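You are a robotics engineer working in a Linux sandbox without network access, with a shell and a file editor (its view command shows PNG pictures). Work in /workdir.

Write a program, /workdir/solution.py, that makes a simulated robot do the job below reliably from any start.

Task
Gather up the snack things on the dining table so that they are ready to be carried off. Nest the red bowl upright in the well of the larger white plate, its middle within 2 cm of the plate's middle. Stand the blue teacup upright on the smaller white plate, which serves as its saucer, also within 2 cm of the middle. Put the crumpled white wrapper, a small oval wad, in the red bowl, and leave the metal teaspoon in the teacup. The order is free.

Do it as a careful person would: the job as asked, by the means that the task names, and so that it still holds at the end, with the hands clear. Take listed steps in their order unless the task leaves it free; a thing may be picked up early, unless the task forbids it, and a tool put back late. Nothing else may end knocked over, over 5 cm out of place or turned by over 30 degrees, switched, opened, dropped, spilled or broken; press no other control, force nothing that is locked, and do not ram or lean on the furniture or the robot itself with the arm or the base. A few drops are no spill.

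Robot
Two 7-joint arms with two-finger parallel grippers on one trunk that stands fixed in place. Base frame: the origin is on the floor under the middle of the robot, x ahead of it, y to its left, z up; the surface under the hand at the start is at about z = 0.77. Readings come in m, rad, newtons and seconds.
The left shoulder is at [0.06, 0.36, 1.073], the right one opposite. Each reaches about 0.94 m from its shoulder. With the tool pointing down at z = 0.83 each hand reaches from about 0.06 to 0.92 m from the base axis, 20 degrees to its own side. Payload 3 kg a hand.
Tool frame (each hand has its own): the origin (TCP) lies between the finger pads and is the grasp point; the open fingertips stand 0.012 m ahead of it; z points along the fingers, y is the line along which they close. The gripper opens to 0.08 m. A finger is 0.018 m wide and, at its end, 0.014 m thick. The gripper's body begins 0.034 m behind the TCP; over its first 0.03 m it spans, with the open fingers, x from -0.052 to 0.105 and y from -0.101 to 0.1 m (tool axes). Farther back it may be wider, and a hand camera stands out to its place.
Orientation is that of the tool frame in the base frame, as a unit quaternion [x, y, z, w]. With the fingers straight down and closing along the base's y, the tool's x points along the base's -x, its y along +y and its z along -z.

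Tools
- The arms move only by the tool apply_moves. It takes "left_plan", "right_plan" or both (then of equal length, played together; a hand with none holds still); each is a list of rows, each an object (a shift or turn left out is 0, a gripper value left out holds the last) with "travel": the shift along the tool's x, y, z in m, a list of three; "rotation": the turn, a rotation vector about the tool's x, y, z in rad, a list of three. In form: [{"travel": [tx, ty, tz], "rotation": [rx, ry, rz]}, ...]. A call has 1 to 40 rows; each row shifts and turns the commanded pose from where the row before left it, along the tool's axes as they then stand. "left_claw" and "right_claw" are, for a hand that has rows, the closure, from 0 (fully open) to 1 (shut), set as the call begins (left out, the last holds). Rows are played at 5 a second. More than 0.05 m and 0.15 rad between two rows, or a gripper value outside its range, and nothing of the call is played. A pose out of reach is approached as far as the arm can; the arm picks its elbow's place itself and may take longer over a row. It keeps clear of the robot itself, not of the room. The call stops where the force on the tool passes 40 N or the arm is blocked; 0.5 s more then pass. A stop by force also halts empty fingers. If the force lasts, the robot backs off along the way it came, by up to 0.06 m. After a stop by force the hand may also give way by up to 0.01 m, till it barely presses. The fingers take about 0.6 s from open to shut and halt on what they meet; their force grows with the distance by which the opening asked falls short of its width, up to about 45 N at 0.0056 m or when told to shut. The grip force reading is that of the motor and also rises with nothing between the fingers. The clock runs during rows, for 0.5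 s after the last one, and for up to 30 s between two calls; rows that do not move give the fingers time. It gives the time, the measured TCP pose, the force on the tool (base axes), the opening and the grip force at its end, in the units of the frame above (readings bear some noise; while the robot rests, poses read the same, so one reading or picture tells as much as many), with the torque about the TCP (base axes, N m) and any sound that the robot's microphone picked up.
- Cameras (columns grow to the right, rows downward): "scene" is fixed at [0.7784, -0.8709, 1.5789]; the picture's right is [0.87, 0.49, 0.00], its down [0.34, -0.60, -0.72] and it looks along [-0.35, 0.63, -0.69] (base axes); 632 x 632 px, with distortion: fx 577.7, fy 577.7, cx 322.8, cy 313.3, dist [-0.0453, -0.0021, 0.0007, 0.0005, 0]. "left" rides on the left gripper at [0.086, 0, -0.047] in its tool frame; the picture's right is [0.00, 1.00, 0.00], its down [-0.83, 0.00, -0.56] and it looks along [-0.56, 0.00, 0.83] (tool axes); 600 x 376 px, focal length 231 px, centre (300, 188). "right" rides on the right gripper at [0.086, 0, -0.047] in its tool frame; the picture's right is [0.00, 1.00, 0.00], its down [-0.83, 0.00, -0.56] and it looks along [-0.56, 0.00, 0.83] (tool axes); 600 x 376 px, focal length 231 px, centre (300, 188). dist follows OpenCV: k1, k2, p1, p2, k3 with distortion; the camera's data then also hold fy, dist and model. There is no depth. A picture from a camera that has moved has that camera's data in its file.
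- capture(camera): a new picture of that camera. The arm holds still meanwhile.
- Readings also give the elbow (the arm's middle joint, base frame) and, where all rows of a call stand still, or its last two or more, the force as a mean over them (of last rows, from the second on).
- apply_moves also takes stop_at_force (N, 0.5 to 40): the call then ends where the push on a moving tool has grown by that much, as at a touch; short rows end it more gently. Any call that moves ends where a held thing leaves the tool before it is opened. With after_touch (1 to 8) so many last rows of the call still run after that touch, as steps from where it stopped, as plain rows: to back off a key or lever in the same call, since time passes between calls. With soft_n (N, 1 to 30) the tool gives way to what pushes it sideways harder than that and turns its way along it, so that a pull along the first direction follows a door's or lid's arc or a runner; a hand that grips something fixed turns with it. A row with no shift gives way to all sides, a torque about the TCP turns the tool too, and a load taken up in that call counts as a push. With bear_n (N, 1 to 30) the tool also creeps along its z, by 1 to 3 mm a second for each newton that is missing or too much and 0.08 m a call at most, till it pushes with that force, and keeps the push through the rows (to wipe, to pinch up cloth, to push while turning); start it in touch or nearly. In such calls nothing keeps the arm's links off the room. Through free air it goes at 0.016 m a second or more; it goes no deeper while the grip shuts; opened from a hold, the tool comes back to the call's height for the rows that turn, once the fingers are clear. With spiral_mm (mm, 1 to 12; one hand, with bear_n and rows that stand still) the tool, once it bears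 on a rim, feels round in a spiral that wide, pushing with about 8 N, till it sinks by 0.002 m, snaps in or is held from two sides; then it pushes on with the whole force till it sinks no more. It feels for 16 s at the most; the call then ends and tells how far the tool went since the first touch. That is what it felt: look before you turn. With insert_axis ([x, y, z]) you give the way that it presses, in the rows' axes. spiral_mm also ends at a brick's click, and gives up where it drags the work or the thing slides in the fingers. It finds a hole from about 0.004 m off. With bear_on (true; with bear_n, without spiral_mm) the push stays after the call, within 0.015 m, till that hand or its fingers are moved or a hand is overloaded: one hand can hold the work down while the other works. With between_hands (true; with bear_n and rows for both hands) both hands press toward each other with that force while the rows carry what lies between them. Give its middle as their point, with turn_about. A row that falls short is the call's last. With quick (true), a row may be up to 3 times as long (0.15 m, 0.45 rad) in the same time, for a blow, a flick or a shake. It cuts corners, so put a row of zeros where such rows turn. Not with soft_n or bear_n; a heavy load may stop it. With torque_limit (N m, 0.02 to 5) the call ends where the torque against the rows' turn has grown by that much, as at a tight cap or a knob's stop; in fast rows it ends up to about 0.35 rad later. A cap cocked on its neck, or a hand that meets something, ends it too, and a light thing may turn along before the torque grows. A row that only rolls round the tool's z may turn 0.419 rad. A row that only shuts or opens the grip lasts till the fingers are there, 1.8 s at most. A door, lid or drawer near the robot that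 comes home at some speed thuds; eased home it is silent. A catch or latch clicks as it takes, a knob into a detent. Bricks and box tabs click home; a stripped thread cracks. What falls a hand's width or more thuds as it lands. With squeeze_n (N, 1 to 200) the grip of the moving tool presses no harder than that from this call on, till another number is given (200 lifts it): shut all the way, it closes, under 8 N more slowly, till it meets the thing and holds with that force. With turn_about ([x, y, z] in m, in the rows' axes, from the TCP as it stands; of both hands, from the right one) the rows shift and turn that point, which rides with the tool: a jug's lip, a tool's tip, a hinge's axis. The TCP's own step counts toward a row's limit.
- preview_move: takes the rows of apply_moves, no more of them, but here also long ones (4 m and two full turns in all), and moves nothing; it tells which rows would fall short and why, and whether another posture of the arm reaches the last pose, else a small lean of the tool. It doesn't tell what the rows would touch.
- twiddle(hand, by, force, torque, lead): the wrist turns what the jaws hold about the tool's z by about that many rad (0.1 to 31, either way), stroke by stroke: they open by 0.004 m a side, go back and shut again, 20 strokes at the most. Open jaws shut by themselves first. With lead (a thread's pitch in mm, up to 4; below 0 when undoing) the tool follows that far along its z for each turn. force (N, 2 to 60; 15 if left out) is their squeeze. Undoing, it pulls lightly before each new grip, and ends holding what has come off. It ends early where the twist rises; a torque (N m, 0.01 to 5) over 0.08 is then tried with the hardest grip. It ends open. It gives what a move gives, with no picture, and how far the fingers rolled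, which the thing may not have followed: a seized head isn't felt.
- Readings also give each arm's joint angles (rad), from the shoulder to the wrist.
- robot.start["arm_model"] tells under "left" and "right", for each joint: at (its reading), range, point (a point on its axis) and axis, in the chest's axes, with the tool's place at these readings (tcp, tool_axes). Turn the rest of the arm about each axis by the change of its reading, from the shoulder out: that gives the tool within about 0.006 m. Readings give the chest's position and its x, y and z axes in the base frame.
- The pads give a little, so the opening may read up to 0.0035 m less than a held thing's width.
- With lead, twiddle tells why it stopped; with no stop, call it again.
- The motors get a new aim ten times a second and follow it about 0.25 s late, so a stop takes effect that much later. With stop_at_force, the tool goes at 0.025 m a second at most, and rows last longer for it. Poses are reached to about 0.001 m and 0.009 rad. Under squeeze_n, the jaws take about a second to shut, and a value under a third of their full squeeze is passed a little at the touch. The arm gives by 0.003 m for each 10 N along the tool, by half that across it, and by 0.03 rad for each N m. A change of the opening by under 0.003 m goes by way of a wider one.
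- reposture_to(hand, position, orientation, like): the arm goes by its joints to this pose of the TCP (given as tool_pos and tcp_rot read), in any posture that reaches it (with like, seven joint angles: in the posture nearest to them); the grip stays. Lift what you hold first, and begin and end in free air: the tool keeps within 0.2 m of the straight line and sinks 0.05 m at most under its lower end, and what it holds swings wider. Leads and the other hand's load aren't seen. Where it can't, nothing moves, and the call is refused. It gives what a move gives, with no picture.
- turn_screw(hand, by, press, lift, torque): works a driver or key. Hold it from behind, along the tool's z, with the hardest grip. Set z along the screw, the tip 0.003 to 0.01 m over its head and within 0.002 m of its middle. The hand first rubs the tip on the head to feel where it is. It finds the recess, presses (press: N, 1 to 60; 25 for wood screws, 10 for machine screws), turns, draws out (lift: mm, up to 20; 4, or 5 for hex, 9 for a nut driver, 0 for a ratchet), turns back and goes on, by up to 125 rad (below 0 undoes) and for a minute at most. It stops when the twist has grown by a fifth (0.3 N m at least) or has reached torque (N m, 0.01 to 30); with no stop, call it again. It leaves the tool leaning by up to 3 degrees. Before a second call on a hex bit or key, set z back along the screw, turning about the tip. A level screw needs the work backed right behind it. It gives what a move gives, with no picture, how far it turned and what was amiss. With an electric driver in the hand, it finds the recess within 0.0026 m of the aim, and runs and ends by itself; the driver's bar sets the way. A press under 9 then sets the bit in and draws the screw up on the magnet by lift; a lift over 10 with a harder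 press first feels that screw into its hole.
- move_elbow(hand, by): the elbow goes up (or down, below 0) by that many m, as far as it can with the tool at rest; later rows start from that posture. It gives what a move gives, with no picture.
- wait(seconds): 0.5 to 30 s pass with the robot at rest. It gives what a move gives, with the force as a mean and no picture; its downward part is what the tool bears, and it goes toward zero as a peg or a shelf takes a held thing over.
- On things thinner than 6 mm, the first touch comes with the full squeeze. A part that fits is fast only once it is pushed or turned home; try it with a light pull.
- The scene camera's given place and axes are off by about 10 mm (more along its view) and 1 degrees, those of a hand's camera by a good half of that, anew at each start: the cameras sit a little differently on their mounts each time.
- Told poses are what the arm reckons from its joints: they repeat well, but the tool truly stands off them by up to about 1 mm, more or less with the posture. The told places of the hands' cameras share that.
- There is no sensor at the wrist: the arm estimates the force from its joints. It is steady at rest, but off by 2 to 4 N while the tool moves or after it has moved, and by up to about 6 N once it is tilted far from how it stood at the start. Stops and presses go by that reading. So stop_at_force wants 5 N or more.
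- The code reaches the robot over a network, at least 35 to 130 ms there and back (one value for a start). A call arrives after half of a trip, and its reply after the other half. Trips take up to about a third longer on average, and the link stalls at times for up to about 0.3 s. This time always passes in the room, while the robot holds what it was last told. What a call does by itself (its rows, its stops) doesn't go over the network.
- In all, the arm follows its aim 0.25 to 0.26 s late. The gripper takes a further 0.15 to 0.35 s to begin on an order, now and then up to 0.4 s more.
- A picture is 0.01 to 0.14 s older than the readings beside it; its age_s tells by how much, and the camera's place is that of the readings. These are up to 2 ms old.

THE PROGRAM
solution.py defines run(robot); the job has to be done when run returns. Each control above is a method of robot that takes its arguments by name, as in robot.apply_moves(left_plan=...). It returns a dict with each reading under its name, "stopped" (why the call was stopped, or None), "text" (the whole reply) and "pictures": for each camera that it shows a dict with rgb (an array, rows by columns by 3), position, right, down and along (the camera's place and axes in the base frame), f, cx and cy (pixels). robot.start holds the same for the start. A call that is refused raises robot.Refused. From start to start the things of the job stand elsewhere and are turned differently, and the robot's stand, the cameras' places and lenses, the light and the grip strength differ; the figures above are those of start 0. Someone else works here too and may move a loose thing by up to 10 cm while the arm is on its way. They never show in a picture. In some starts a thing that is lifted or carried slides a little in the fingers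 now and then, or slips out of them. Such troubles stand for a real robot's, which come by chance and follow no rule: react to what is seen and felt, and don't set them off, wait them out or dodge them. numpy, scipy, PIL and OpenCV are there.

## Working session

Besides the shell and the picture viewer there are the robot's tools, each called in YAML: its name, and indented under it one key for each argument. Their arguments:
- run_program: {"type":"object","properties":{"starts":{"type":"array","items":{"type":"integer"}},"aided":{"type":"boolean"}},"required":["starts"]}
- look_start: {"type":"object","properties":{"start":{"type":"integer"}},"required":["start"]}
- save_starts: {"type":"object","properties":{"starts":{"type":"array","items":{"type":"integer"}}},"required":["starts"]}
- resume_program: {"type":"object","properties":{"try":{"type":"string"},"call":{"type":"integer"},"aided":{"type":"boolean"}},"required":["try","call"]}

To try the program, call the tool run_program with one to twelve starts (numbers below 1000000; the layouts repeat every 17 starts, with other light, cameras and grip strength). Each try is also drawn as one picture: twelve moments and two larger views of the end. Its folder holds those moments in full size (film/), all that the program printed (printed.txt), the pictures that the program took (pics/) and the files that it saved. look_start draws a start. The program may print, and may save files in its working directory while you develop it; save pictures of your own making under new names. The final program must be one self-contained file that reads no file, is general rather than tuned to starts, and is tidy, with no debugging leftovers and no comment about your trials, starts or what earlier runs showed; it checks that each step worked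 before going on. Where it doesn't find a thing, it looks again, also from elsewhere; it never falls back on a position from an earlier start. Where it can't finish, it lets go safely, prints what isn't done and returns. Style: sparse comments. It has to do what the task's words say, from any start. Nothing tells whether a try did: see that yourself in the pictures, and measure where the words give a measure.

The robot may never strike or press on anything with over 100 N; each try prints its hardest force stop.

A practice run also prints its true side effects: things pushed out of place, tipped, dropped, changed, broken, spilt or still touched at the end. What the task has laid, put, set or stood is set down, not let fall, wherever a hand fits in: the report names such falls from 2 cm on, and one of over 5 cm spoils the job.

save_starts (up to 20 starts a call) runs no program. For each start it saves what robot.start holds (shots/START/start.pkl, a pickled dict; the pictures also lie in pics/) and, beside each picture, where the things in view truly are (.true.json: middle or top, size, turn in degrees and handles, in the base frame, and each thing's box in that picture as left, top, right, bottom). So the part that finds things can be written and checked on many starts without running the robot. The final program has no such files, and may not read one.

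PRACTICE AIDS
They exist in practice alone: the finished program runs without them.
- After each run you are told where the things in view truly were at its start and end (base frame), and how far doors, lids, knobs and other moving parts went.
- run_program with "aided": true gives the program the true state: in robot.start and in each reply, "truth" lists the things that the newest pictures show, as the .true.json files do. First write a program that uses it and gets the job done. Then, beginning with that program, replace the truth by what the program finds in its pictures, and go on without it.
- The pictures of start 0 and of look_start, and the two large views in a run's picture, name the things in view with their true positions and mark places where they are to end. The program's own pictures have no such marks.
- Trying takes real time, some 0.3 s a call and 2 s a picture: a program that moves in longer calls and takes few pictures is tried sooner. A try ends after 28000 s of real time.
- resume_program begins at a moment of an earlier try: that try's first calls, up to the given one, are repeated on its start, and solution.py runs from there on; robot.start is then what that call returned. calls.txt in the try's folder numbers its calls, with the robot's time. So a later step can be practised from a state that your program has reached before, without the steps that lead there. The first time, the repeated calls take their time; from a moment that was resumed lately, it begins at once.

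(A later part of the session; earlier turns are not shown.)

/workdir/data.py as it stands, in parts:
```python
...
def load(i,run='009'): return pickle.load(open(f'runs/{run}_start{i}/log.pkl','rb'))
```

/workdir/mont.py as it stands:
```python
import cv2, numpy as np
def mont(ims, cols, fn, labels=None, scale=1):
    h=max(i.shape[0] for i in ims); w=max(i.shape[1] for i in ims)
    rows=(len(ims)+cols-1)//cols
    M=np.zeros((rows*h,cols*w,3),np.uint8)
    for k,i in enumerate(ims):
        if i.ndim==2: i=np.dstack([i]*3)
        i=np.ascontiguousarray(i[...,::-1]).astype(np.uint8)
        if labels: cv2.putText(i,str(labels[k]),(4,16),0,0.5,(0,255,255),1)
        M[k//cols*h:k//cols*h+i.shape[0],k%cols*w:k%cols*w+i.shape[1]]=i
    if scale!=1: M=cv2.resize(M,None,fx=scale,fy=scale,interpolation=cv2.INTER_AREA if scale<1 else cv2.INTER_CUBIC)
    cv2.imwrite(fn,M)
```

```bash
cd /workdir/src && cat c_vision.py
```

```text
# ---------------------------------------------------------------- pictures

TABLE_TINT = np.array([0.28, 0.05])  # warmth and greenness of the wood in white light
RING = {"plate": (0.1174, 0.019), "saucer": (0.0893, 0.0165)}  # radius and height of the green line
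NOTHING = np.zeros((0, 3))
SAMPLES = np.random.default_rng(0).normal(size=(80, 6))
SAMPLES = np.vstack([np.zeros(6), SAMPLES, -SAMPLES])


def ramp(values, zero, one):
    return np.clip((values - zero) / (one - zero), 0, 1)


def unit(vectors):
    return vectors / np.maximum(np.linalg.norm(vectors, axis=-1, keepdims=True), 1e-9)


def grid(xs, ys, z):
    return np.stack(np.broadcast_arrays(xs[:, None], ys[None, :], z), axis=-1)


def twisted(twists):
    """Poses from rows of a shift and a rotation vector."""
    poses = np.tile(np.eye(4), (len(twists), 1, 1))
    poses[:, :3, :3] = Rotation.from_rotvec(twists[:, 3:]).as_matrix()
    poses[:, :3, 3] = twists[:, :3]
    return poses


class View:
    """A picture of a hand camera, with its colours sorted."""

    def __init__(self, picture, hand, opening, load=None):
        self.focal = np.array([picture["f"], picture.get("fy", picture["f"])])
        self.centre = np.array([picture["cx"], picture["cy"]]) - 0.5
        rgb = np.asarray(picture["rgb"], np.float32)
        if "dist" in picture:
            lens = np.array([[self.focal[0], 0, self.centre[0]], [0, self.focal[1], self.centre[1]], [0, 0, 1]])
            rgb = cv2.undistort(rgb, lens, np.array(picture["dist"], float))
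        self.size = rgb.shape[:2]
        self.told = frame(picture["position"])
        self.told[:3, :3] = np.column_stack([picture["right"], picture["down"], picture["along"]])
        self.pose = self.told
        finger = corners(finger_boxes(opening)[:3]).reshape(-1, 3)
        finger = np.vstack([finger, finger[-8:] + (0, 0.012, -0.012)])
        self.fingers = [apply(hand, finger * (1, side, 1)) for side in (-1, 1)]
        self.load = NOTHING if load is None else apply(hand, load)
        red, green, blue = cv2.split(np.log(cv2.GaussianBlur(rgb, (0, 0), 0.9) + 5))
        self.colour = np.dstack([red - blue, green - (red + blue) / 2, np.log(rgb.mean(axis=2) + 5)])
        self.maps = {}

    def settle(self, mount, wood):
        """Takes over the camera's true seat and the colour of the table top."""
        self.pose = self.told @ mount
        warm, green, light = cv2.split((self.colour - wood + [*TABLE_TINT, 0]).astype(np.float32))
        light = cv2.GaussianBlur(light, (0, 0), 0.5)
        neutral = ramp(abs(green - 0.02), 0.12, 0.07)
        self.maps = {
            "light": light,
            "shade": np.dstack([light, 2.5 * warm]),
            "pale": ramp(warm, 0.19, 0.07) * ramp(warm, -0.45, -0.3) * ramp(light, -0.8, -0.4) * neutral,
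            "red": ramp(warm / 2 - green, 0.2, 0.38),
            "blue": ramp(-warm / 2 - green, 0.08, 0.24) * ramp(green - warm / 2, 0.5, 0.35),
            "vivid": ramp(np.hypot(warm - 0.1, 2 * green), 0.4, 0.6) * ramp(light, -1.6, -1.2),
            "bare": ramp(warm, 0.1, 0.18) * ramp(warm, 0.6, 0.5) * ramp(abs(green - 0.05), 0.09, 0.06) * ramp(light, -1.0, -0.7),
        }
        soft = cv2.GaussianBlur(self.maps["shade"], (0, 0), 0.6)
        swing = cv2.morphologyEx(soft, cv2.MORPH_GRADIENT, np.ones((3, 3), np.uint8)).max(axis=2)
        self.maps["ground"] = np.minimum(self.maps["bare"] + self.maps["pale"], 1)
        self.maps["busy"] = np.maximum(ramp(swing, 0.1, 0.3), 1 - self.maps["ground"])
        self.covered = cv2.dilate(self.mask(self.fingers), np.ones((9, 9), np.uint8))

    @property
    def eye(self):
        return self.pose[:3, 3]

    def project(self, points):
        local = (points - self.eye) @ self.pose[:3, :3]
        return local[..., :2] / np.maximum(local[..., 2:], 1e-4) * self.focal + self.centre

    def depth(self, points):
        return (points - self.eye) @ self.pose[:3, 2]

    def sample(self, image, points, outside=0.0):
        pixels = np.clip(self.project(points), -50, 5000).astype(np.float32)
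        count = pixels.size // 2
        rows = np.zeros((count // 256 + 1, 256, 2), np.float32)
        rows.reshape(-1, 2)[:count] = pixels.reshape(-1, 2)
        values = cv2.remap(image, rows, None, cv2.INTER_LINEAR, borderMode=cv2.BORDER_CONSTANT, borderValue=(outside,) * 4)
        return values.reshape(-1, *image.shape[2:])[:count].reshape(pixels.shape[:-1] + image.shape[2:])

    def shows(self, nearest, points, normals):
        """Which points of an edge are in the picture and not hidden."""
        depth = self.depth(points)
        clear = [self.sample(nearest, points + side * normals) > depth - 0.012 for side in (-0.003, 0.003)]
        return clear[0] & clear[1] & (depth > 0.03) & (depth < 0.7)

    def mask(self, clouds):
        """The pixels within the outline of each cloud."""
        image = np.zeros(self.size, np.float32)
        for cloud in clouds:
            cloud = cloud[self.depth(cloud) > 0.01]
            if len(cloud) > 2:
                cv2.fillConvexPoly(image, cv2.convexHull(self.project(cloud).round().astype(np.int32)), 1.0)
        return image

    def nearest(self, points):
        """For each pixel, the depth of the nearest of the points, the load and the hand."""
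        image = np.full(self.size, 9.0, np.float32)
        points = np.vstack([points, self.load])
        depth, pixels = self.depth(points), self.project(points)
        shown = (depth > 0.02) & (abs(pixels - self.centre) < self.centre + 30).all(axis=1)
        for index in np.flatnonzero(shown)[np.argsort(-depth[shown])]:
            radius = int(0.0045 * self.focal[0] / depth[index] + 1)
            cv2.circle(image, (int(pixels[index, 0]), int(pixels[index, 1])), radius, float(depth[index]), -1)
        return np.where(self.covered > 0, 0, image).astype(np.float32)


# ---------------------------------------------------------------- finding things

LOOK = {"plate": "pale", "saucer": "pale", "bowl": "red", "cup": "blue", "wrapper": "pale", "spoon": "busy"}
SPOON_OUTLINE = np.vstack([np.c_[SPOON_X, SPOON_HALF_WIDTH, SPOON_TOP], np.c_[SPOON_X, np.negative(SPOON_HALF_WIDTH), SPOON_TOP][::-1]])[::-1]
CUP_BODY = SURFACE["cup"][np.hypot(*SURFACE["cup"][:, :2].T) < 0.0418]
BOWL_BODY = np.vstack([SURFACE["bowl"], circle(0.0655, 0.063, 72)])
CUP_HANDLE = resampled([(0.050, 0, 0.055), (0.060, 0, 0.055), (0.066, 0, 0.046), (0.060, 0, 0.031), (0.048, 0, 0.024)], 0.004)


def border(loop, eye, count):
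    """Points along a loop that runs anticlockwise as the eye sees it, with their outward normals."""
    loop = np.vstack([loop, loop[:1]])
    points = resampled(loop, np.linalg.norm(np.diff(loop, axis=0), axis=1).sum() / count)[:-1]
    return points, unit(np.cross(np.roll(points, -1, axis=0) - np.roll(points, 1, axis=0), eye - points))


def silhouette(view, cloud, count):
    cloud = cloud[view.depth(cloud) > 0.005]
    if len(cloud) < 3:
        return np.zeros((0, 3)), np.zeros((0, 3))
    hull = cv2.convexHull(view.project(cloud).astype(np.float32), clockwise=True, returnPoints=False)
    return border(cloud[hull[:, 0]], view.eye, count)


def edges(view, name, pose):
    """The edges that a thing shows: (kind, weight, points, outward normals)."""
    if name in RING:
        ring = circle(*RING[name], 72)
        return [("line", 1.0, apply(pose, ring), unit(ring * (1, 1, 0)) @ pose[:3, :3].T),
                ("pale", 0.5, *border(apply(pose, circle(*PROFILE[name][-1], 72)), view.eye, 72))]
    if name == "spoon":
        points, normals = border(apply(pose, SPOON_OUTLINE), view.eye, 90)
        scoop = (points - pose[:3, 3]) @ pose[:3, 0] > 0.024
        return [("scoop", 1.5, points[scoop], normals[scoop]), ("stem", 1.0, points[~scoop], normals[~scoop])]
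    if name == "cup":
        rim = apply(pose, circle(0.042, 0.0615, 60))
        body, outward = silhouette(view, apply(pose, CUP_BODY), 60)
        wide = cKDTree(view.project(rim)).query(view.project(body))[0] > 4
        wide &= (body - pose[:3, 3]) @ pose[:3, 2] < 0.05
        points, normals = border(rim, view.eye, 60)
        near = np.sum(unit(view.eye - points) * unit(points - rim.mean(axis=0)), axis=1) > 0.25
        return [("blue", 1.0, points[near], -normals[near]), ("blue", 1.0, body[wide], outward[wide]),
                ("rim", 0.8, points[~near], normals[~near])]
    if name == "bowl":
        return [("red", 1.0, *silhouette(view, apply(pose, BOWL_BODY), 72))]
    points, normals = silhouette(view, apply(pose, SURFACE[name]), 72)
    return [("pale", 1.0, points, normals), ("step", 0.4, points, normals)]


def evidence(view, kind, points, normals, slack):
    """How well, from 0 to 1, the picture shows an edge of this kind at each point."""
    pixel = view.depth(points)[..., None] / view.focal[0]
    reach = normals * np.maximum(1.6 * pixel, max(slack, 0.0025 if kind in LOOK.values() else 0.001))

    def read(name, share):
        return view.sample(view.maps[name], points + share * reach)

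    def change(a, b):
        return ramp(np.linalg.norm(a - b, axis=-1), 0.04, 0.3)

    if kind == "line":
        reach = normals * np.maximum(1.4 * pixel, 0.0038)
        return 1 - np.exp(np.minimum(read("light", 0) - np.minimum(read("light", -1), read("light", 1)), 0) / 0.25)
    if kind == "rim":
        drop = read("shade", -0.8) - np.minimum(read("shade", 0.4), read("shade", 1.2))
        return ramp(drop.max(axis=-1), 0.04, 0.4) * (0.5 + 0.5 * read("ground", -0.8))
    if kind in LOOK.values():
        return np.maximum(read(kind, -1) - read(kind, 1), 0)
    outer, beyond = read("shade", 1), read("shade", 2.2)
    step = change(read("shade", -0.7), outer) * (1 - 0.7 * change(outer, beyond)) * (0.4 + 0.6 * read("ground", 2.2))
    if kind == "step":
        return step
    across = view.sample(view.maps["shade"], points - 2.2 * reach - normals * (0.03 if kind == "scoop" else 0.011))
    return step * (1 - 0.6 * change(0.5 * beyond, 0.5 * across))


class Sighting:
    """How well a thing at this pose matches some pictures, and how much of it is in sight.

    Each of the sights is a view with the depth of whatever may hide the thing there.
    """

    def __init__(self, sights, name, pose):
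        self.sights, self.name, self.pose = sights, name, pose
        self.edges, self.weight, self.shown = [], 1e-9, 0.0
        for view, nearest in sights:
            parts = [part for part in edges(view, name, pose) if len(part[2])]
            whole = sum(weight * len(points) for _, weight, points, _ in parts)
            for kind, weight, points, normals in parts:
                seen = view.shows(nearest, points, normals)
                if seen.any():
                    self.edges.append((view, kind, weight, points[seen], normals[seen]))
                    self.weight += weight * seen.sum()
                    self.shown += weight * seen.sum() / whole
        self.score = self.scores(np.eye(4)[None], 0.0)[0]

    def scores(self, moves, slack):
        total = np.zeros(len(moves))
        turns = moves[:, :3, :3].transpose(0, 2, 1)
        for view, kind, weight, points, normals in self.edges:
            total += weight * evidence(view, kind, points @ turns + moves[:, None, :3, 3], normals @ turns, slack).sum(axis=1)
        return total / self.weight


def fitted(sights, name, pose, spread, axes=None, rounds=7):
    """Moves the pose, by about spread along and about the axes, onto the edges in the pictures."""
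    spread = np.array(spread, float)
    sighting = Sighting(sights, name, pose)
    for _ in range(rounds):
        pivot = frame(apply(sighting.pose, SURFACE[name]).mean(axis=0))
        if axes is not None:
            pivot[:3, :3] = axes[:3, :3]
        twists = SAMPLES * spread
        scores = sighting.scores(pivot @ twisted(twists) @ np.linalg.inv(pivot), 0.6 * spread[:3].max())
        best = np.argsort(-scores, kind="stable")[:8]
        move = twisted(np.average(twists[best], axis=0, weights=0.7 ** np.arange(8))[None])[0]
        sighting = Sighting(sights, name, pivot @ move @ np.linalg.inv(pivot) @ sighting.pose)
        spread *= 0.62
    return sighting


def stencil(name, yaw, cell):
    """Weights over a map that favour a thing's own colour within its outline and none around it."""
    if name == "spoon":
        loop = SPOON_OUTLINE
    else:
        loop = wrapper_section(WRAPPER_HALF[2], 48) if name == "wrapper" else circle(*PROFILE[name][-1], 72)
    half = int((np.hypot(*loop[:, :2].T).max() + 0.016) / cell)
    inside = np.zeros((2 * half + 1,) * 2, np.uint8)
    cv2.fillPoly(inside, [((apply(frame(yaw=yaw), loop)[:, 1::-1] / cell + half) * 16).astype(np.int32)], 1, shift=4)
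    distance = cell * (ndimage.distance_transform_edt(1 - inside) - ndimage.distance_transform_edt(inside))
    if name == "cup":
        own, around = (distance > 0) & (distance < 0.008), (distance < -0.004) & (distance > -0.02)
    else:
        own, around = (distance < 0) & (distance > -0.022), (distance > 0.003) & (distance < 0.012)
    return own / own.sum() - around / around.sum()


def candidates(view, name, floor, count=4):
    """Likely poses of a thing that stands at the height floor, anywhere within reach."""
    cell = 0.002 if name == "spoon" else 0.003
    height = {"spoon": 0.008, "wrapper": WRAPPER_HALF[2]}.get(name) or PROFILE[name][-1][1]
    points = grid(np.arange(0.12, 0.96, cell), np.arange(-0.92, 0.3, cell), floor + height)
    image = view.sample(view.maps[LOOK[name]] * (1 - view.covered), points)
    sharp = view.sample(1 - view.covered, points) * (np.linalg.norm(points - view.eye, axis=-1) < 1.8 * (view.eye[2] - floor))
    yaws = {"spoon": np.arange(0, 360, 6), "wrapper": np.arange(0, 180, 15)}.get(name, [0])
    response = np.array([cv2.filter2D(image, -1, stencil(name, yaw, cell)) for yaw in yaws])
    best = response.max(axis=0) * (sharp > 0.5)
    poses = []
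    for _ in range(count):
        i, j = np.unravel_index(best.argmax(), best.shape)
        if best[i, j] < 0.08:
            break
        poses.append(frame((*points[i, j, :2], floor), yaws[response[:, i, j].argmax()]))
        best[np.linalg.norm(points - points[i, j], axis=-1) < 0.03] = 0
    return poses


def handle_turned(view, pose, nearest):
    """The cup's pose, turned so that its handle lies where the picture shows one."""
    poses = [pose @ frame(yaw=yaw) for yaw in range(0, 360, 6)]
    points = np.array([apply(turned, CUP_HANDLE) for turned in poses])
    body = cv2.dilate(view.mask([apply(pose, CUP_BODY)]), np.ones((5, 5), np.uint8))
    shown = (view.sample(body, points, 1.0) < 0.5) & (view.sample(nearest, points) > view.depth(points) - 0.012)
    support = np.sum(shown * (view.sample(view.maps["blue"], points) - 0.35), axis=1)
    support = ndimage.gaussian_filter1d(support, 1.0, mode="wrap")
    return poses[support.argmax()] if support.max() > support[0] + 0.5 else pose


def level_spread(name, shift):
    turn = {"spoon": 10, "wrapper": 20}.get(name, 0) * shift
    return [shift, shift, 0, 0, 0, min(turn, 0.3)]


def nested(sights, name, holder):
    """The best match of the wrapper in the bowl, or of the spoon leaning in the cup."""
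    if name == "spoon":
        rests = [frame(yaw=yaw) @ frame((0.021, 0, 0.015), 0, 45) @ frame((-0.07, 0, -0.012)) for yaw in range(0, 360, 6)]
    else:
        rests = [frame((0, 0, 0.034), yaw, pitch) @ frame((0, 0, -WRAPPER_HALF[2])) for yaw in range(0, 180, 15) for pitch in (-30, 0, 30)]
    rough = [Sighting(sights, name, frame(holder[:3, 3]) @ rest) for rest in rests]
    rough.sort(key=lambda sighting: -sighting.scores(np.eye(4)[None], 0.003)[0])
    found = [fitted(sights, name, sighting.pose, [0.005, 0.005, 0.003, 0.1, 0.1, 0.1], rounds=8) for sighting in rough[:5]]
    return max(found, key=lambda sighting: sighting.score)


def wood_colour(views):
    points = grid(np.arange(0.3, 0.7, 0.01), np.arange(-0.65, 0.0, 0.01), TABLE_Z)
    colours = np.vstack([view.sample(view.colour, points).reshape(-1, 3) for view in views])
    likely = (abs(colours[:, :2] - TABLE_TINT) < (0.18, 0.1)).all(axis=1) & (colours[:, 2] > 3.5)
    return np.median(colours[likely] if likely.any() else colours, axis=0)


def line_rays(sight, name, middle):
    """Rays, in the camera's frame, to the green line of a plate that stands near middle."""
    view, nearest = sight
    ring = circle(*RING[name], 90)
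    points, outward = ring + middle, unit(ring * (1, 1, 0))
    offsets = np.linspace(-0.003, 0.003, 21)
    strength = evidence(view, "line", points + offsets[:, None, None] * outward, outward, 0.0)
    weights = strength ** 6 + 1e-12
    good = (strength.max(axis=0) > 0.4) & view.shows(nearest, points, outward)
    points = points + outward * (offsets @ weights / weights.sum(axis=0))[:, None]
    return unit(points[good] - view.eye) @ view.pose[:3, :3]


def calibrate(views, wood):
    """The camera's seat on the hand and the table's height, from the plates' lines in several pictures."""
    seen = []
    for view in views:
        view.settle(np.eye(4), wood)
        sight = view, view.nearest(NOTHING)
        for name in RING:
            found = [fitted([sight], name, pose, [0.005, 0.005, 0.006, 0, 0, 0]) for pose in candidates(view, name, TABLE_Z, 2)]
            seen += [(sight, name, s.pose[:3, 3]) for s in found if s.score > 0.36 and s.shown > 0.5][:1]
    if len(seen) < 5:
        return None
    names = sorted({name for _, name, _ in seen})
    middles = [np.median([middle[:2] for _, n, middle in seen if n == name], axis=0) for name in names]
    guess = np.r_[np.zeros(6), TABLE_Z, np.ravel(middles)]

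    def middle_of(name, x):
        return np.r_[x[7:].reshape(-1, 2)[names.index(name)], x[6]]

    def misfit(x):
        gaps = [x[:3] / 0.006, x[3:6] / 0.012]
        for ((view, _), name, _), bundle in zip(seen, rays):
            pose, middle = view.told @ twisted(x[None, :6])[0], middle_of(name, x)
            ways = bundle @ pose[:3, :3].T
            length = (middle[2] + RING[name][1] - pose[2, 3]) / ways[:, 2]
            radius = np.hypot(*(pose[:2, 3] + ways[:, :2] * length[:, None] - middle[:2]).T)
            gaps.append((radius - RING[name][0]) / length * np.sqrt(abs(ways[:, 2])) * view.focal[0] / 0.3)
        return np.concatenate(gaps)

    for _ in range(3):
        rays = [line_rays(*item) for item in seen]
        guess = least_squares(misfit, guess, loss="soft_l1", x_scale=0.01).x
        seen = [(sight, name, middle_of(name, guess)) for sight, name, _ in seen]
        for view in views:
            view.settle(twisted(guess[None, :6])[0], wood)
    plausible = abs(guess[:3]).max() < 0.025 and abs(guess[3:6]).max() < 0.05 and np.median(abs(misfit(guess))) < 1.2
    return (twisted(guess[None, :6])[0], guess[6]) if plausible else None


# ---------------------------------------------------------------- the rest of the table

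class Room:
    """The table top and what else stands on it: the space that no picture has shown to be empty.

    Space that shows a strong colour from most sides is surely filled; the rest over covered ground may be.
    """

    CELL = 0.006

    def __init__(self, table, views):
        self.floor = grid(np.arange(0.15, 0.92, self.CELL), np.arange(-0.86, 0.26, self.CELL), table)
        self.heights = np.arange(0.012, 0.13, self.CELL)
        looks = sum(view.sample(1 - view.covered, self.floor) for view in views)
        votes = sum(view.sample((1 - view.covered) * view.maps["bare"] * (1 - view.maps["busy"])
                                * ramp(view.maps["light"], -0.5, -0.25), self.floor) for view in views)
        patches, _ = ndimage.label(ndimage.binary_opening((votes > 1.5) & (votes > 0.62 * looks), iterations=2))
        bare = np.argwhere(patches == 1 + np.argmax(np.bincount(patches.ravel(), minlength=2)[1:]))[:, ::-1]
        top = np.zeros(patches.shape, np.uint8)
        if len(bare):
            # The top goes on ahead and to the right, under whatever lies there.
            reach = np.vstack([bare + shift for shift in ((0, 0), (0, 150), (-150, 150), (-150, 0))])
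            cv2.fillConvexPoly(top, cv2.convexHull(reach.astype(np.int32)), 1)
        self.inland = ndimage.distance_transform_edt(top) * self.CELL
        self.filled = np.repeat((self.inland > 0.01)[..., None], len(self.heights), axis=2)
        self.vivid = np.zeros(self.filled.shape, np.float32)
        self.sure = self.maybe = NOTHING

    def cells(self, index):
        return self.floor[index[0], index[1]] + np.outer(self.heights[index[2]], (0, 0, 1))

    def carve(self, view, clouds):
        """Empties the space in front of the bare table and of the known things."""
        known = cv2.dilate(view.mask(clouds), np.ones((7, 7), np.uint8))
        own = np.maximum.reduce([view.maps[kind] for kind in ("ground", "red", "blue")])
        clear = (np.maximum(view.maps["bare"], known * own) > 0.5).astype(np.uint8)
        clear = cv2.erode(cv2.morphologyEx(clear, cv2.MORPH_CLOSE, np.ones((5, 5), np.uint8)), np.ones((3, 3), np.uint8))
        index = np.nonzero(self.filled)
        cells = self.cells(index)
        shown = (1 - view.covered) * (1 - view.mask([view.load]))
        self.filled[index] = (view.sample(clear * shown, cells) < 0.9) | (view.depth(cells) < 0.02)
        self.vivid[index] += view.sample((view.maps["vivid"] - 0.5) * shown, cells) * (view.depth(cells) > 0.02)

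    def update(self):
        def skin(space):
            lumps, _ = ndimage.label(ndimage.binary_opening(space, np.ones((3, 3, 2), bool)))
            solid = (np.bincount(lumps.ravel()) * self.CELL ** 3 > 1e-4)[lumps] & (lumps > 0)
            solid = ndimage.binary_dilation(solid, iterations=2, mask=space)
            index = np.nonzero(solid & ~ndimage.binary_erosion(solid, border_value=1) | solid & (self.heights == self.heights[-1]))
            return self.cells(index)[np.sum(index, axis=0) % 2 == 0]

        self.sure = skin(self.filled & (self.vivid > 0.7))
        self.maybe = skin(self.filled & self.filled[..., :1])

    def from_edge(self, point):
        i, j = np.clip(np.round((point - self.floor[0, 0])[:2] / self.CELL).astype(int), 0, np.array(self.inland.shape) - 1)
        return self.inland[i, j]
```

```bash
cd /workdir && ls; ls runs; cat lib.py data.py multi.py near.py nest.py 2>/dev/null || (cd src; cat lib.py data.py multi.py near.py nest.py)
```

```text
c2.py
cal.py
col.py
data.py
det.py
fp.py
geo.py
gold.pkl
gold.py
lib.py
m0.npy
mont.py
mounts.pkl
multi.py
near.py
nest.py
offplan.py
ov.py
ovl.py
pics
rm.py
runs
shots
shp.py
solution.py
src
start0
v
vt.py
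002_start0
003_start0
004_start0
004_start3
005_start0
006_start0
007_start0
008_start0
009_start1
009_start10
009_start11
009_start14
009_start15
009_start2
009_start4
009_start5
009_start6
009_start7
009_start8
009_start9
for f in ('a_head','b_shapes','c_vision'): exec(open(f'src/{f}.py').read())
from data import *
from mont import mont
import time
np.set_printoptions(precision=2,suppress=True,linewidth=200)
def hand(r):
    p=frame(r['right_tool_pos']); p[:3,:3]=Rotation.from_quat(r['right_tcp_rot']).as_matrix(); return p
def mk(l): return View(l['pic'],hand(l['reading']),l['reading']['right_gripper_width'])
def true_pose(name, t):
    c = np.array(t['centre']); p = frame([c[0], c[1], t['foot_top_z'][0]], t['yaw'])
    return p @ frame((-0.0125, 0, 0)) if name == 'cup' else p
def draw(v,s,im=None,col=(255,255,0)):
    for kind,w,p,n in s.edges:
        for q in v.project(p): cv2.circle(im,tuple(np.round(q).astype(int).tolist()),0,col,-1)
    return im
M=pickle.load(open('mounts.pkl','rb'))
def wrap(a,p): return (a+p/2)%p-p/2
def crop(v,rgb,s,size=300,m=None):
    P=np.vstack([v.project(e[3]) for e in s.edges]); c=(P.max(0)+P.min(0))/2; r=(P.max(0)-P.min(0)).max()/2*1.25+4; k=size/2/r
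    A=np.array([[k,0,size/2-k*c[0]],[0,k,size/2-k*c[1]]])
    im=cv2.warpAffine(rgb if m is None else np.dstack([255*m]*3).astype(np.uint8),A,(size,size),flags=cv2.INTER_CUBIC)
    for q in P: cv2.circle(im,tuple(np.round(A@[*q,1]).astype(int).tolist()),1,(255,255,0) if m is None else (255,0,0),-1)
    return im
def true_clutter(truth):
    b0 = np.array([0.66 if abs(truth['saucer']['centre'][0] - 0.51) < 0.01 else 0.71, truth['saucer']['centre'][1] + 0.54]); cl=[]
    for (dx, dy), (sx, sy), z0, z1, yaw, rad in [((0.103, -0.309), (0.283, 0.208), 0.856, 0.886, 25, 0.035), ((0.104, -0.202), (0.16, 0.12), 0.77, 0.858, 12, 0), ((0.049, -0.419), (0.15, 0.11), 0.77, 0.855, 12, 0)]:
        g = np.mgrid[-sx / 2:sx / 2 + 1e-6:sx / 30, -sy / 2:sy / 2 + 1e-6:sy / 22, z0:z1 + 1e-6:(z1 - z0) / 4].reshape(3, -1).T
        g = g[np.linalg.norm(np.maximum(abs(g[:, :2]) - [sx / 2 - rad, sy / 2 - rad], 0), axis=1) <= rad + 1e-5]
        cl.append(apply(frame((b0[0] + dx, b0[1] + dy, 0), yaw), g))
    return cl
def roommap(room,things,cl=None,k=2,P=None):
    H=np.zeros(room.inland.shape); ij=np.round((P-room.floor[0,0])[:,:2]/room.CELL).astype(int); np.maximum.at(H,(ij[:,0],ij[:,1]),P[:,2]-0.77)
    im=cv2.applyColorMap((H/0.13*255).clip(0,255).astype(np.uint8),cv2.COLORMAP_JET)[...,::-1].copy(); im[H==0]=90; im[room.inland==0]=0
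    im=cv2.resize(im,None,fx=k,fy=k,interpolation=cv2.INTER_NEAREST)
    px=lambda c:(((c-room.floor[0,0])[:,1::-1]/room.CELL+0.5)*k).astype(np.int32)
    for c in [apply(p,SURFACE[n]) for n,p in things.items()]+(cl or []): cv2.polylines(im,[cv2.convexHull(px(c))],True,(255,255,255))
    return im
import pickle, numpy as np, glob, sys
STARTS=[1,2,5,7,8,9,10,11,14,15]
def load(i,run='009'): return pickle.load(open(f'runs/{run}_start{i}/log.pkl','rb'))
exec(open('vt.py').read().split("if __name__")[0])
M=pickle.load(open('mounts.pkl','rb'))
def wrap(a,p): return (a+p/2)%p-p/2
for i in STARTS:
    L=load(i); vs=[mk(l) for l in L[:6]]; things={}; out=[]; t0=time.time()
    for v in vs: v.settle(*M[i])
    for n in ('plate','saucer','bowl','cup','wrapper','spoon'):
        pts=np.vstack([NOTHING]+[apply(p,SURFACE[k]) for k,p in things.items()])
        S=[(v,v.nearest(pts)) for v in vs]; T=true_pose(n,L[5]['truth'][n])
        C=[Sighting(S,n,fitted([s],n,p,level_spread(n,0.005),rounds=4).pose) for s in S for p in candidates(s[0],n,0.77,3)]
        C.sort(key=lambda s:-s.score*min(1,s.shown/2.5))
        b=fitted(S,n,C[0].pose,level_spread(n,0.003)); things[n]=b.pose
        bad=max([s.score for s in C if apart(s.pose,T)>0.02 and s.shown>1.5],default=0)
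        out.append('%s %.1f %2.0f° %.2f x%.2f'%(n[:3],apart(b.pose,T)*1000,wrap(heading(b.pose)-heading(T),180 if n=='wrapper' else 360) if n in('wrapper','spoon') else 0,b.score,bad))
    print(i,' | '.join(out),round(time.time()-t0,1))
exec(open('lib.py').read())
HOLDER = {"cup": "saucer", "bowl": "plate", "wrapper": "bowl", "spoon": "cup"}
def tp(n,t):
    p=true_pose(n,t); return p
rows={}
for i in STARTS:
    L=[l for l in load(i) if l['cam']=='right']
    for k,l in enumerate(L):
        if k<6 or l['tag']=='end': continue
        tag=l['tag']; holding=l['reading']['right_grasp_force']>3; n=HOLDER[tag] if holding else tag
        if n not in l['truth'] or l['truth'][n]['tilt']>6 or (n=='wrapper' and l['truth'][n]['foot_top_z'][0]>0.78): continue
        v=mk(l); v.settle(*M[i]); T=tp(n,l['truth'][n])
        if holding and apart(hand(l['reading']),T)>0.1: continue
        pts=np.vstack([apply(tp(a,t),SURFACE[a]) for a,t in l['truth'].items() if a!=n and t['tilt']<6]); S=[(v,v.nearest(pts))]
        s=fitted(S,n,shifted(T,(0.003,-0.003,0)),level_spread(n,0.004))
        dec=[Sighting(S,n,shifted(T,d)) for d in 0.045*circle(1,0,8)]
        dec=max([fitted(S,n,d.pose,level_spread(n,0.004),rounds=5).score for d in dec if d.shown>0.3],default=0)
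        fp=max([f.score for f in [fitted(S,n,p,level_spread(n,0.005),rounds=5) for p in candidates(v,n,T[2,3])] if apart(f.pose,T)>0.02 and f.shown>0.6],default=0) if not holding else 0
        key=(n,'held' if holding else 'hover' if l['reading']['right_tool_pos'][2]<0.92 else 'done' if T[2,3]>0.773 else 'insp')
        rows.setdefault(key,[]).append((apart(s.pose,T)*1000,wrap(heading(s.pose)-heading(T),180),s.score,s.shown,dec,fp))
for key,r in sorted(rows.items()):
    r=np.array(r); print(key,len(r),'err',np.sort(r[:,0])[[len(r)//2,-2,-1]],'yaw',abs(r[:,1]).max().round(),'score',np.sort(r[:,2])[[0,1,len(r)//2]],'shown',np.sort(r[:,3])[[0,1,len(r)//2]],'decoy',np.sort(r[:,4])[-2:],'fp',np.sort(r[:,5])[-2:])
exec(open('lib.py').read())
ims=[];lab=[]
for n,h in (('wrapper','bowl'),('spoon','cup')):
  for i in STARTS:
    L=[l for l in load(i) if l['cam']=='right']; out=[]
    for k,l in enumerate(L):
        if h not in l['truth'] or l['reading']['right_grasp_force']>3 or l['reading']['right_tool_pos'][2]<0.92: continue
        T=true_pose(h,l['truth'][h])
        if T[2,3]<0.773 and i!=14: continue
        v=mk(l); v.settle(*M[i]); ray=T[:3,3]-v.eye
        if np.hypot(*ray[:2])>0.5*abs(ray[2]) or k<6: continue
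        S=[(v,v.nearest(apply(T,SURFACE[h])))]; t0=time.time(); s=nested(S,n,T); t=l['truth'][n]
        inside=np.hypot(*(np.array(t['centre'])-T[:3,3])[:2])<0.05
        out.append('%s%.2f/%.1f'%('IN ' if inside else 'no ',s.score,s.shown)+(' d%s'%((apply(s.pose,SURFACE[n]).mean(0)-t['centre'])*1000).round() if inside else ''))
        if inside and l['tag']==n: ims.append(crop(v,l['pic']['rgb'],s,200)); lab.append('%d %.2f'%(i,s.score))
    print(n,i,' | '.join(out),round(time.time()-t0,1))
mont(ims,10,'v/a.png',lab)
```

View /workdir/start0/pics/000_scene.png

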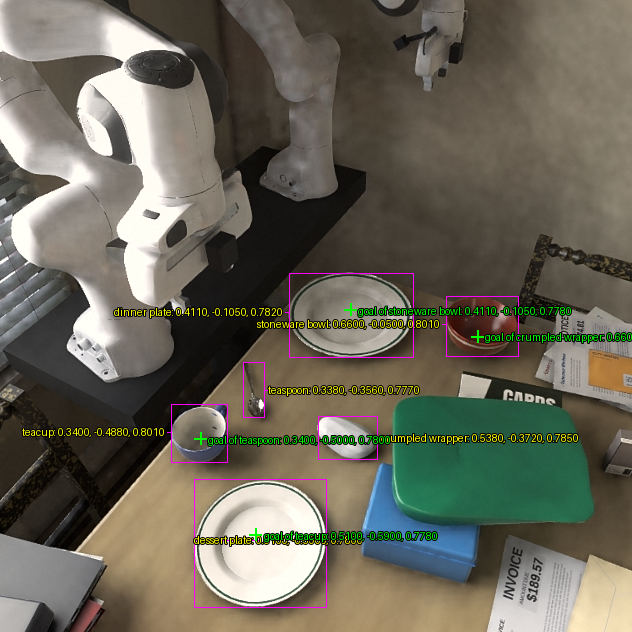

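```bash
cd /workdir && cat rm.py offplan.py; ls runs/009_start1 runs/009_start1/film | head -40; python3 - <<'E'
import pickle,json,glob,numpy as np
for i in range(17):
    s=pickle.load(open(f'shots/{i}/start.pkl','rb'))
    f=[x for x in glob.glob(f'shots/{i}/**/*scene*.true.json',recursive=True)][0]
    t=json.load(open(f))
    t=t if isinstance(t,list) else t.get('things',t)
    print(i,np.round(s['left_tool_pos'],2),np.round(s['left_elbow'],2),np.round(s['right_tool_pos'],2),{x['name'].split()[-1][:3]+x['name'][1]:tuple(np.round(x['centre'][:2],2).tolist()) for x in t if 'centre' in x})
E
```

```text
exec(open('lib.py').read())
ims=[]
for i in STARTS:
    L=load(i); vs=[mk(l) for l in L[:6]]
    for v in vs: v.settle(*M[i])
    th={n:true_pose(n,t) for n,t in L[5]['truth'].items()}; t0=time.time()
    room=Room(0.77,vs)
    for v in vs: room.carve(v,[apply(p,SURFACE[n]) for n,p in th.items()])
    room.update(); print(len(room.sure),len(room.maybe),time.time()-t0)
    ims.append(np.vstack([roommap(room,th,true_clutter(L[5]['truth']),P=P) for P in (room.sure,room.maybe)]))
mont(ims,5,'v/a.png')
import solution as S, numpy as np, json, pickle, time, sys
def truth(i):
    T={}
    for c in ['scene','right','left']:
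        for t in json.load(open(f'shots/{i}/pics/000_{c}.true.json'))['things']:
            if t['name'] in S.NAMES: T[S.NAMES[t['name']]]=t
    return T
def clutter(T):
    b0 = np.array([0.66 if abs(T['saucer']['centre'][0] - 0.51) < 0.01 else 0.71, T['saucer']['centre'][1] + 0.54]); cl=[]
    for (dx, dy), (sx, sy), z0, z1, yaw, rad in [((0.103, -0.309), (0.283, 0.208), 0.856, 0.886, 25, 0.035), ((0.104, -0.202), (0.16, 0.12), 0.77, 0.858, 12, 0), ((0.049, -0.419), (0.15, 0.11), 0.77, 0.855, 12, 0)]:
        g = np.mgrid[-sx / 2:sx / 2 + 1e-6:sx / 30, -sy / 2:sy / 2 + 1e-6:sy / 22, z0:z1 + 1e-6:(z1 - z0) / 4].reshape(3, -1).T
        g = g[np.linalg.norm(np.maximum(abs(g[:, :2]) - [sx / 2 - rad, sy / 2 - rad], 0), axis=1) <= rad + 1e-5]
        cl.append(S.apply(S.frame((b0[0] + dx, b0[1] + dy, 0), yaw), g))
    return np.vstack(cl)
if __name__=='__main__':
  for i in range(17):
    class R: start=pickle.load(open(f'shots/{i}/start.pkl','rb'))
    j=S.Job(R); T=truth(i); j.things={n:S.true_pose(n,t) for n,t in T.items()}; j.clutter=clutter(T)
    j.things['cup']=S.raised(j.things['saucer'],0.006); j.things['bowl']=S.raised(j.things['plate'],0.006)
    for n in ['wrapper','spoon']:
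        t=time.time(); r=j.ranked_grasps(n); o=j.obstacles([n])
        print(i,n,len(r),'%.1fs'%(time.time()-t),[(round(c,1),S.coordinates(g.pose)[[0,3,4]].round(2).tolist(),round(min(o.body_gap(S.backed(j.things[n]@g.pose,d)) for d in (0,.025,.055,.085))*1000)) for c,g in r[:3]])
runs/009_start1:
calls.txt
film
film.png
log.pkl
pics
printed.txt
solution.py

runs/009_start1/film:
00_0s.png
01_11s.png
02_23s.png
03_33s.png
04_45s.png
05_57s.png
06_77s.png
07_89s.png
08_105s.png
09_116s.png
10_134s.png
11_147s.png
0 [0.36 0.44 1.07] [-0.1   0.34  1.35] [ 0.36 -0.44  1.1 ] {'bowt': (0.66, -0.05), 'plai': (0.41, -0.1), 'teae': (0.34, -0.36), 'plae': (0.51, -0.59), 'wrar': (0.54, -0.37)}
1 [0.46 0.48 1.07] [0.02 0.35 1.4 ] [ 0.4  -0.49  1.07] {'bowt': (0.71, 0.0), 'plai': (0.48, -0.07), 'teae': (0.38, -0.29), 'plae': (0.56, -0.54), 'wrar': (0.46, -0.26), 'casl': (0.35, -0.81)}
2 [ 0.64 -0.02  1.05] [0.25 0.25 1.31] [ 0.36 -0.43  1.06] {'bowt': (0.71, 0.0), 'plai': (0.44, -0.08), 'teae': (0.39, -0.3), 'plae': (0.56, -0.54), 'wrar': (0.6, -0.36), 'boxo': (0.81, -0.2), 'maia': (0.81, -0.31), 'casl': (0.35, -0.81), 'stat': (0.99, 0.07), 'envm': (1.0, 0.04), 'cata': (0.99, 0.07)}
3 [0.48 0.03 1.07] [0.12 0.32 1.39] [ 0.36 -0.43  1.15] {'bowt': (0.71, 0.0), 'plai': (0.45, 0.01), 'teae': (0.44, -0.27), 'plae': (0.56, -0.54), 'wrar': (0.64, -0.28)}
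4 [ 0.33 -0.05  1.15] [0.06 0.34 1.4 ] [ 0.34 -0.46  1.1 ] {'bowt': (0.66, -0.05), 'plai': (0.41, -0.08), 'teae': (0.4, -0.29), 'plae': (0.51, -0.59), 'wrar': (0.52, -0.35)}
5 [ 0.41 -0.04  1.1 ] [0.09 0.32 1.4 ] [ 0.46 -0.43  1.08] {'bowt': (0.71, 0.0), 'plai': (0.49, 0.0), 'teae': (0.43, -0.28), 'plae': (0.56, -0.54), 'wrar': (0.63, -0.28), 'boxa': (0.76, -0.42), 'maia': (0.81, -0.31)}
6 [ 0.57 -0.03  1.11] [0.19 0.26 1.35] [ 0.35 -0.42  1.12] {'bowt': (0.66, -0.05), 'plai': (0.36, -0.07), 'teae': (0.53, -0.31), 'plae': (0.51, -0.59), 'wrar': (0.57, -0.21), 'boxo': (0.76, -0.25)}
7 [ 0.57 -0.01  1.1 ] [0.19 0.28 1.36] [ 0.34 -0.44  1.05] {'bowt': (0.71, -0.05), 'plai': (0.46, -0.09), 'teae': (0.4, -0.3), 'plae': (0.56, -0.59), 'wrar': (0.6, -0.3), 'boxo': (0.81, -0.25)}
8 [ 0.59 -0.04  1.06] [0.22 0.25 1.34] [ 0.38 -0.55  1.06] {'bowt': (0.66, 0.0), 'plai': (0.45, -0.02), 'teae': (0.32, -0.24), 'plae': (0.51, -0.54), 'wrar': (0.55, -0.28), 'boxo': (0.76, -0.2), 'casl': (0.3, -0.81), 'maia': (0.76, -0.31), 'foli': (0.29, -0.88), 'boxa': (0.71, -0.42)}
9 [ 0.41 -0.03  1.1 ] [0.1  0.32 1.4 ] [ 0.4  -0.55  1.07] {'bowt': (0.71, 0.0), 'plai': (0.46, -0.05), 'teae': (0.46, -0.25), 'plae': (0.56, -0.54), 'wrar': (0.52, -0.34), 'casl': (0.35, -0.81), 'foli': (0.34, -0.88)}
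10 [ 0.6  -0.02  1.06] [0.22 0.26 1.34] [ 0.41 -0.43  1.13] {'bowt': (0.71, 0.0), 'plai': (0.44, -0.06), 'teae': (0.43, -0.29), 'plae': (0.56, -0.54), 'wrar': (0.51, -0.29), 'boxo': (0.81, -0.2), 'maia': (0.81, -0.31)}
11 [ 0.48 -0.    1.15] [0.12 0.31 1.39] [ 0.41 -0.49  1.14] {'bowt': (0.71, 0.0), 'plai': (0.44, -0.03), 'teae': (0.38, -0.29), 'plae': (0.56, -0.54), 'wrar': (0.5, -0.3), 'casl': (0.35, -0.81)}
12 [ 0.48 -0.04  1.08] [0.14 0.29 1.38] [ 0.43 -0.53  1.05] {'bowt': (0.71, 0.0), 'plai': (0.48, -0.07), 'teae': (0.44, -0.26), 'plae': (0.56, -0.54), 'wrar': (0.57, -0.35), 'casl': (0.35, -0.81), 'foli': (0.34, -0.88), 'boxa': (0.76, -0.42)}
13 [ 0.63 -0.02  1.08] [0.24 0.25 1.33] [ 0.35 -0.42  1.1 ] {'bowt': (0.71, 0.0), 'plai': (0.46, -0.02), 'teae': (0.4, -0.25), 'plae': (0.56, -0.54), 'wrar': (0.56, -0.27), 'boxo': (0.81, -0.2), 'maia': (0.81, -0.31)}
14 [ 0.41 -0.05  1.07] [0.11 0.3  1.39] [ 0.38 -0.48  1.06] {'bowt': (0.66, 0.0), 'plai': (0.43, -0.07), 'teae': (0.33, -0.23), 'plae': (0.51, -0.54), 'wrar': (0.4, -0.32), 'casl': (0.3, -0.81), 'boxa': (0.71, -0.42), 'maia': (0.76, -0.31)}
15 [0.46 0.49 1.07] [0.02 0.35 1.4 ] [ 0.44 -0.46  1.12] {'bowt': (0.71, 0.0), 'plai': (0.48, -0.03), 'teae': (0.53, -0.25), 'plae': (0.56, -0.54), 'wrar': (0.53, -0.38), 'boxa': (0.76, -0.42)}
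16 [0.63 0.   1.07] [0.23 0.26 1.34] [ 0.47 -0.5   1.12] {'bowt': (0.71, 0.0), 'plai': (0.48, -0.07), 'teae': (0.4, -0.28), 'plae': (0.56, -0.54), 'wrar': (0.56, -0.34), 'boxo': (0.81, -0.2), 'maia': (0.81, -0.31), 'boxa': (0.76, -0.42), 'casl': (0.35, -0.81)}
```

```bash
cd /workdir && grep -H "MOVED" runs/009_*/printed.txt | grep -v "spoon\|wrapper" | sed 's/runs\/009_//; s/printed.txt//' | cut -c1-120 | head -20; echo; grep -h "RESULT" runs/009_start{1,7,9}/printed.txt | cut -c1-260 | head -12; echo; tail -n 22 runs/004_start0/printed.txt | cut -c1-190; python3 - <<'E'
import pickle
L=pickle.load(open('/workdir/runs/009_start1/log.pkl','rb'))
print(L[-1]['reading'].keys()); print({k:v for k,v in L[-1]['pic'].items() if k!='rgb'})
E
```

```text
start1/:   MOVED cup [ 0.37 -0.45  0.77] [ 0.389 -0.401  0.77 ] 88.0 0
start1/:   MOVED bowl [ 0.48  -0.07   0.776] [ 0.478 -0.066  0.775] 4.0 0
start11/:   MOVED bowl [ 0.444 -0.027  0.775] [ 0.441 -0.023  0.775] 5.0 0
start14/:   MOVED bowl [ 0.43  -0.07   0.775] [0.592 0.025 0.77 ] 1.0 0
start15/:   MOVED bowl [0.71 0.   0.77] [ 0.701 -0.084  0.77 ] 1.0 0
start2/:   MOVED bowl [ 0.437 -0.084  0.776] [ 0.431 -0.079  0.775] 8.0 0
start7/:   MOVED cup [ 0.39 -0.5   0.77] [ 0.368 -0.433  0.77 ] 88.0 0
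start8/:   MOVED bowl [ 0.451 -0.02   0.776] [ 0.446 -0.025  0.775] -9.0 0
start9/:   MOVED bowl [ 0.455 -0.045  0.777] [ 0.45  -0.04   0.775] 11.0 0

RESULT cup {'name': 'teacup', 'centre': [0.562, -0.526, 0.806], 'size': [0.112, 0.086, 0.062], 'yaw': 92.0, 'tilt': 0, 'foot_top_z': [0.775, 0.837], 'handles': [[0.56, -0.474, 0.815]]} 0.0029
RESULT bowl {'name': 'stoneware bowl', 'centre': [0.478, -0.066, 0.806], 'size': [0.132, 0.126, 0.063], 'yaw': 4.0, 'tilt': 0, 'foot_top_z': [0.775, 0.838]} 0.0045
RESULT wrapper {'name': 'crumpled wrapper', 'centre': [0.48, -0.068, 0.811], 'size': [0.105, 0.062, 0.031], 'yaw': -178.0, 'tilt': 41, 'foot_top_z': [0.776, 0.845]} 0.0028
RESULT spoon {'name': 'teaspoon', 'centre': [0.562, -0.573, 0.831], 'size': [0.14, 0.029, 0.014], 'yaw': 90.0, 'tilt': 45, 'foot_top_z': [0.776, 0.886], 'handles': [[0.562, -0.587, 0.844]]} 0.0345
RESULT cup {'name': 'teacup', 'centre': [0.562, -0.579, 0.806], 'size': [0.112, 0.086, 0.062], 'yaw': 91.0, 'tilt': 0, 'foot_top_z': [0.775, 0.837], 'handles': [[0.561, -0.526, 0.815]]} 0.0027
RESULT bowl {'name': 'stoneware bowl', 'centre': [0.466, -0.091, 0.806], 'size': [0.132, 0.126, 0.063], 'yaw': -1.0, 'tilt': 0, 'foot_top_z': [0.775, 0.838]} 0.001
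RESULT wrapper {'name': 'crumpled wrapper', 'centre': [0.465, -0.093, 0.81], 'size': [0.105, 0.062, 0.031], 'yaw': -8.0, 'tilt': 7, 'foot_top_z': [0.789, 0.831]} 0.0022
RESULT spoon {'name': 'teaspoon', 'centre': [0.597, -0.583, 0.831], 'size': [0.14, 0.029, 0.014], 'yaw': -164.0, 'tilt': 46, 'foot_top_z': [0.776, 0.887], 'handles': [[0.61, -0.579, 0.845]]} 0.0358
RESULT cup {'name': 'teacup', 'centre': [0.562, -0.526, 0.806], 'size': [0.112, 0.086, 0.062], 'yaw': 90.0, 'tilt': 0, 'foot_top_z': [0.775, 0.837], 'handles': [[0.562, -0.474, 0.815]]} 0.0025
RESULT bowl {'name': 'stoneware bowl', 'centre': [0.45, -0.04, 0.806], 'size': [0.132, 0.126, 0.063], 'yaw': 11.0, 'tilt': 0, 'foot_top_z': [0.775, 0.838]} 0.0078
RESULT wrapper {'name': 'crumpled wrapper', 'centre': [0.449, -0.042, 0.811], 'size': [0.105, 0.062, 0.031], 'yaw': 6.0, 'tilt': 8, 'foot_top_z': [0.789, 0.832]} 0.0022
RESULT spoon {'name': 'teaspoon', 'centre': [0.53, -0.529, 0.83], 'size': [0.14, 0.029, 0.014], 'yaw': -15.0, 'tilt': 45, 'foot_top_z': [0.774, 0.886], 'handles': [[0.516, -0.525, 0.843]]} 0.0334

    job.travel(viewpoint(c, 0.27, float(np.clip(coordinates(arm.pose)[3], -60, 170)), 20), 0.08); see(job)
    ~~~~~~~~~~^^^^^^^^^^^^^^^^^^^^^^^^^^^^^^^^^^^^^^^^^^^^^^^^^^^^^^^^^^^^^^^^^^^^^^^^^^^^^^^^^^
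  File "solution.py", line 394, in travel
    self.arm.move(*route, opening=opening)
    ~~~~~~~~~~~~~^^^^^^^^^^^^^^^^^^^^^^^^^
  File "solution.py", line 240, in move
    raise Setback("the arm fell short of its goal")
<run_path>.Setback: the arm fell short of its goal

During handling of the above exception, another exception occurred:

Traceback (most recent call last):
  File "solution.py", line 571, in run
    arm.move(backed(arm.pose, 0.05), raised(backed(arm.pose, 0.05), 0.08)); see(job)
    ~~~~~~~~^^^^^^^^^^^^^^^^^^^^^^^^^^^^^^^^^^^^^^^^^^^^^^^^^^^^^^^^^^^^^^
  File "solution.py", line 240, in move
    raise Setback("the arm fell short of its goal")
<run_path>.Setback: the arm fell short of its goal
dict_keys(['stopped', 'time_s', 'left_tool_pos', 'left_tcp_rot', 'left_force', 'left_moment', 'left_gripper_width', 'left_grasp_force', 'left_joint angles', 'left_elbow', 'right_tool_pos', 'right_tcp_rot', 'right_force', 'right_moment', 'right_gripper_width', 'right_grasp_force', 'right_joint angles', 'right_elbow', "right joints allow a turn about the tool's z of", 'chest position', 'chest axes', 'truth'])
{'position': array([ 0.411 , -0.3008,  1.1822]), 'right': array([-0.0045,  1.    ,  0.0032]), 'down': array([0.9776, 0.0037, 0.2103]), 'along': array([ 0.2103,  0.0041, -0.9776]), 'f': 231.0, 'cx': 300.0, 'cy': 188.0, 'age_s': 0.028}
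```

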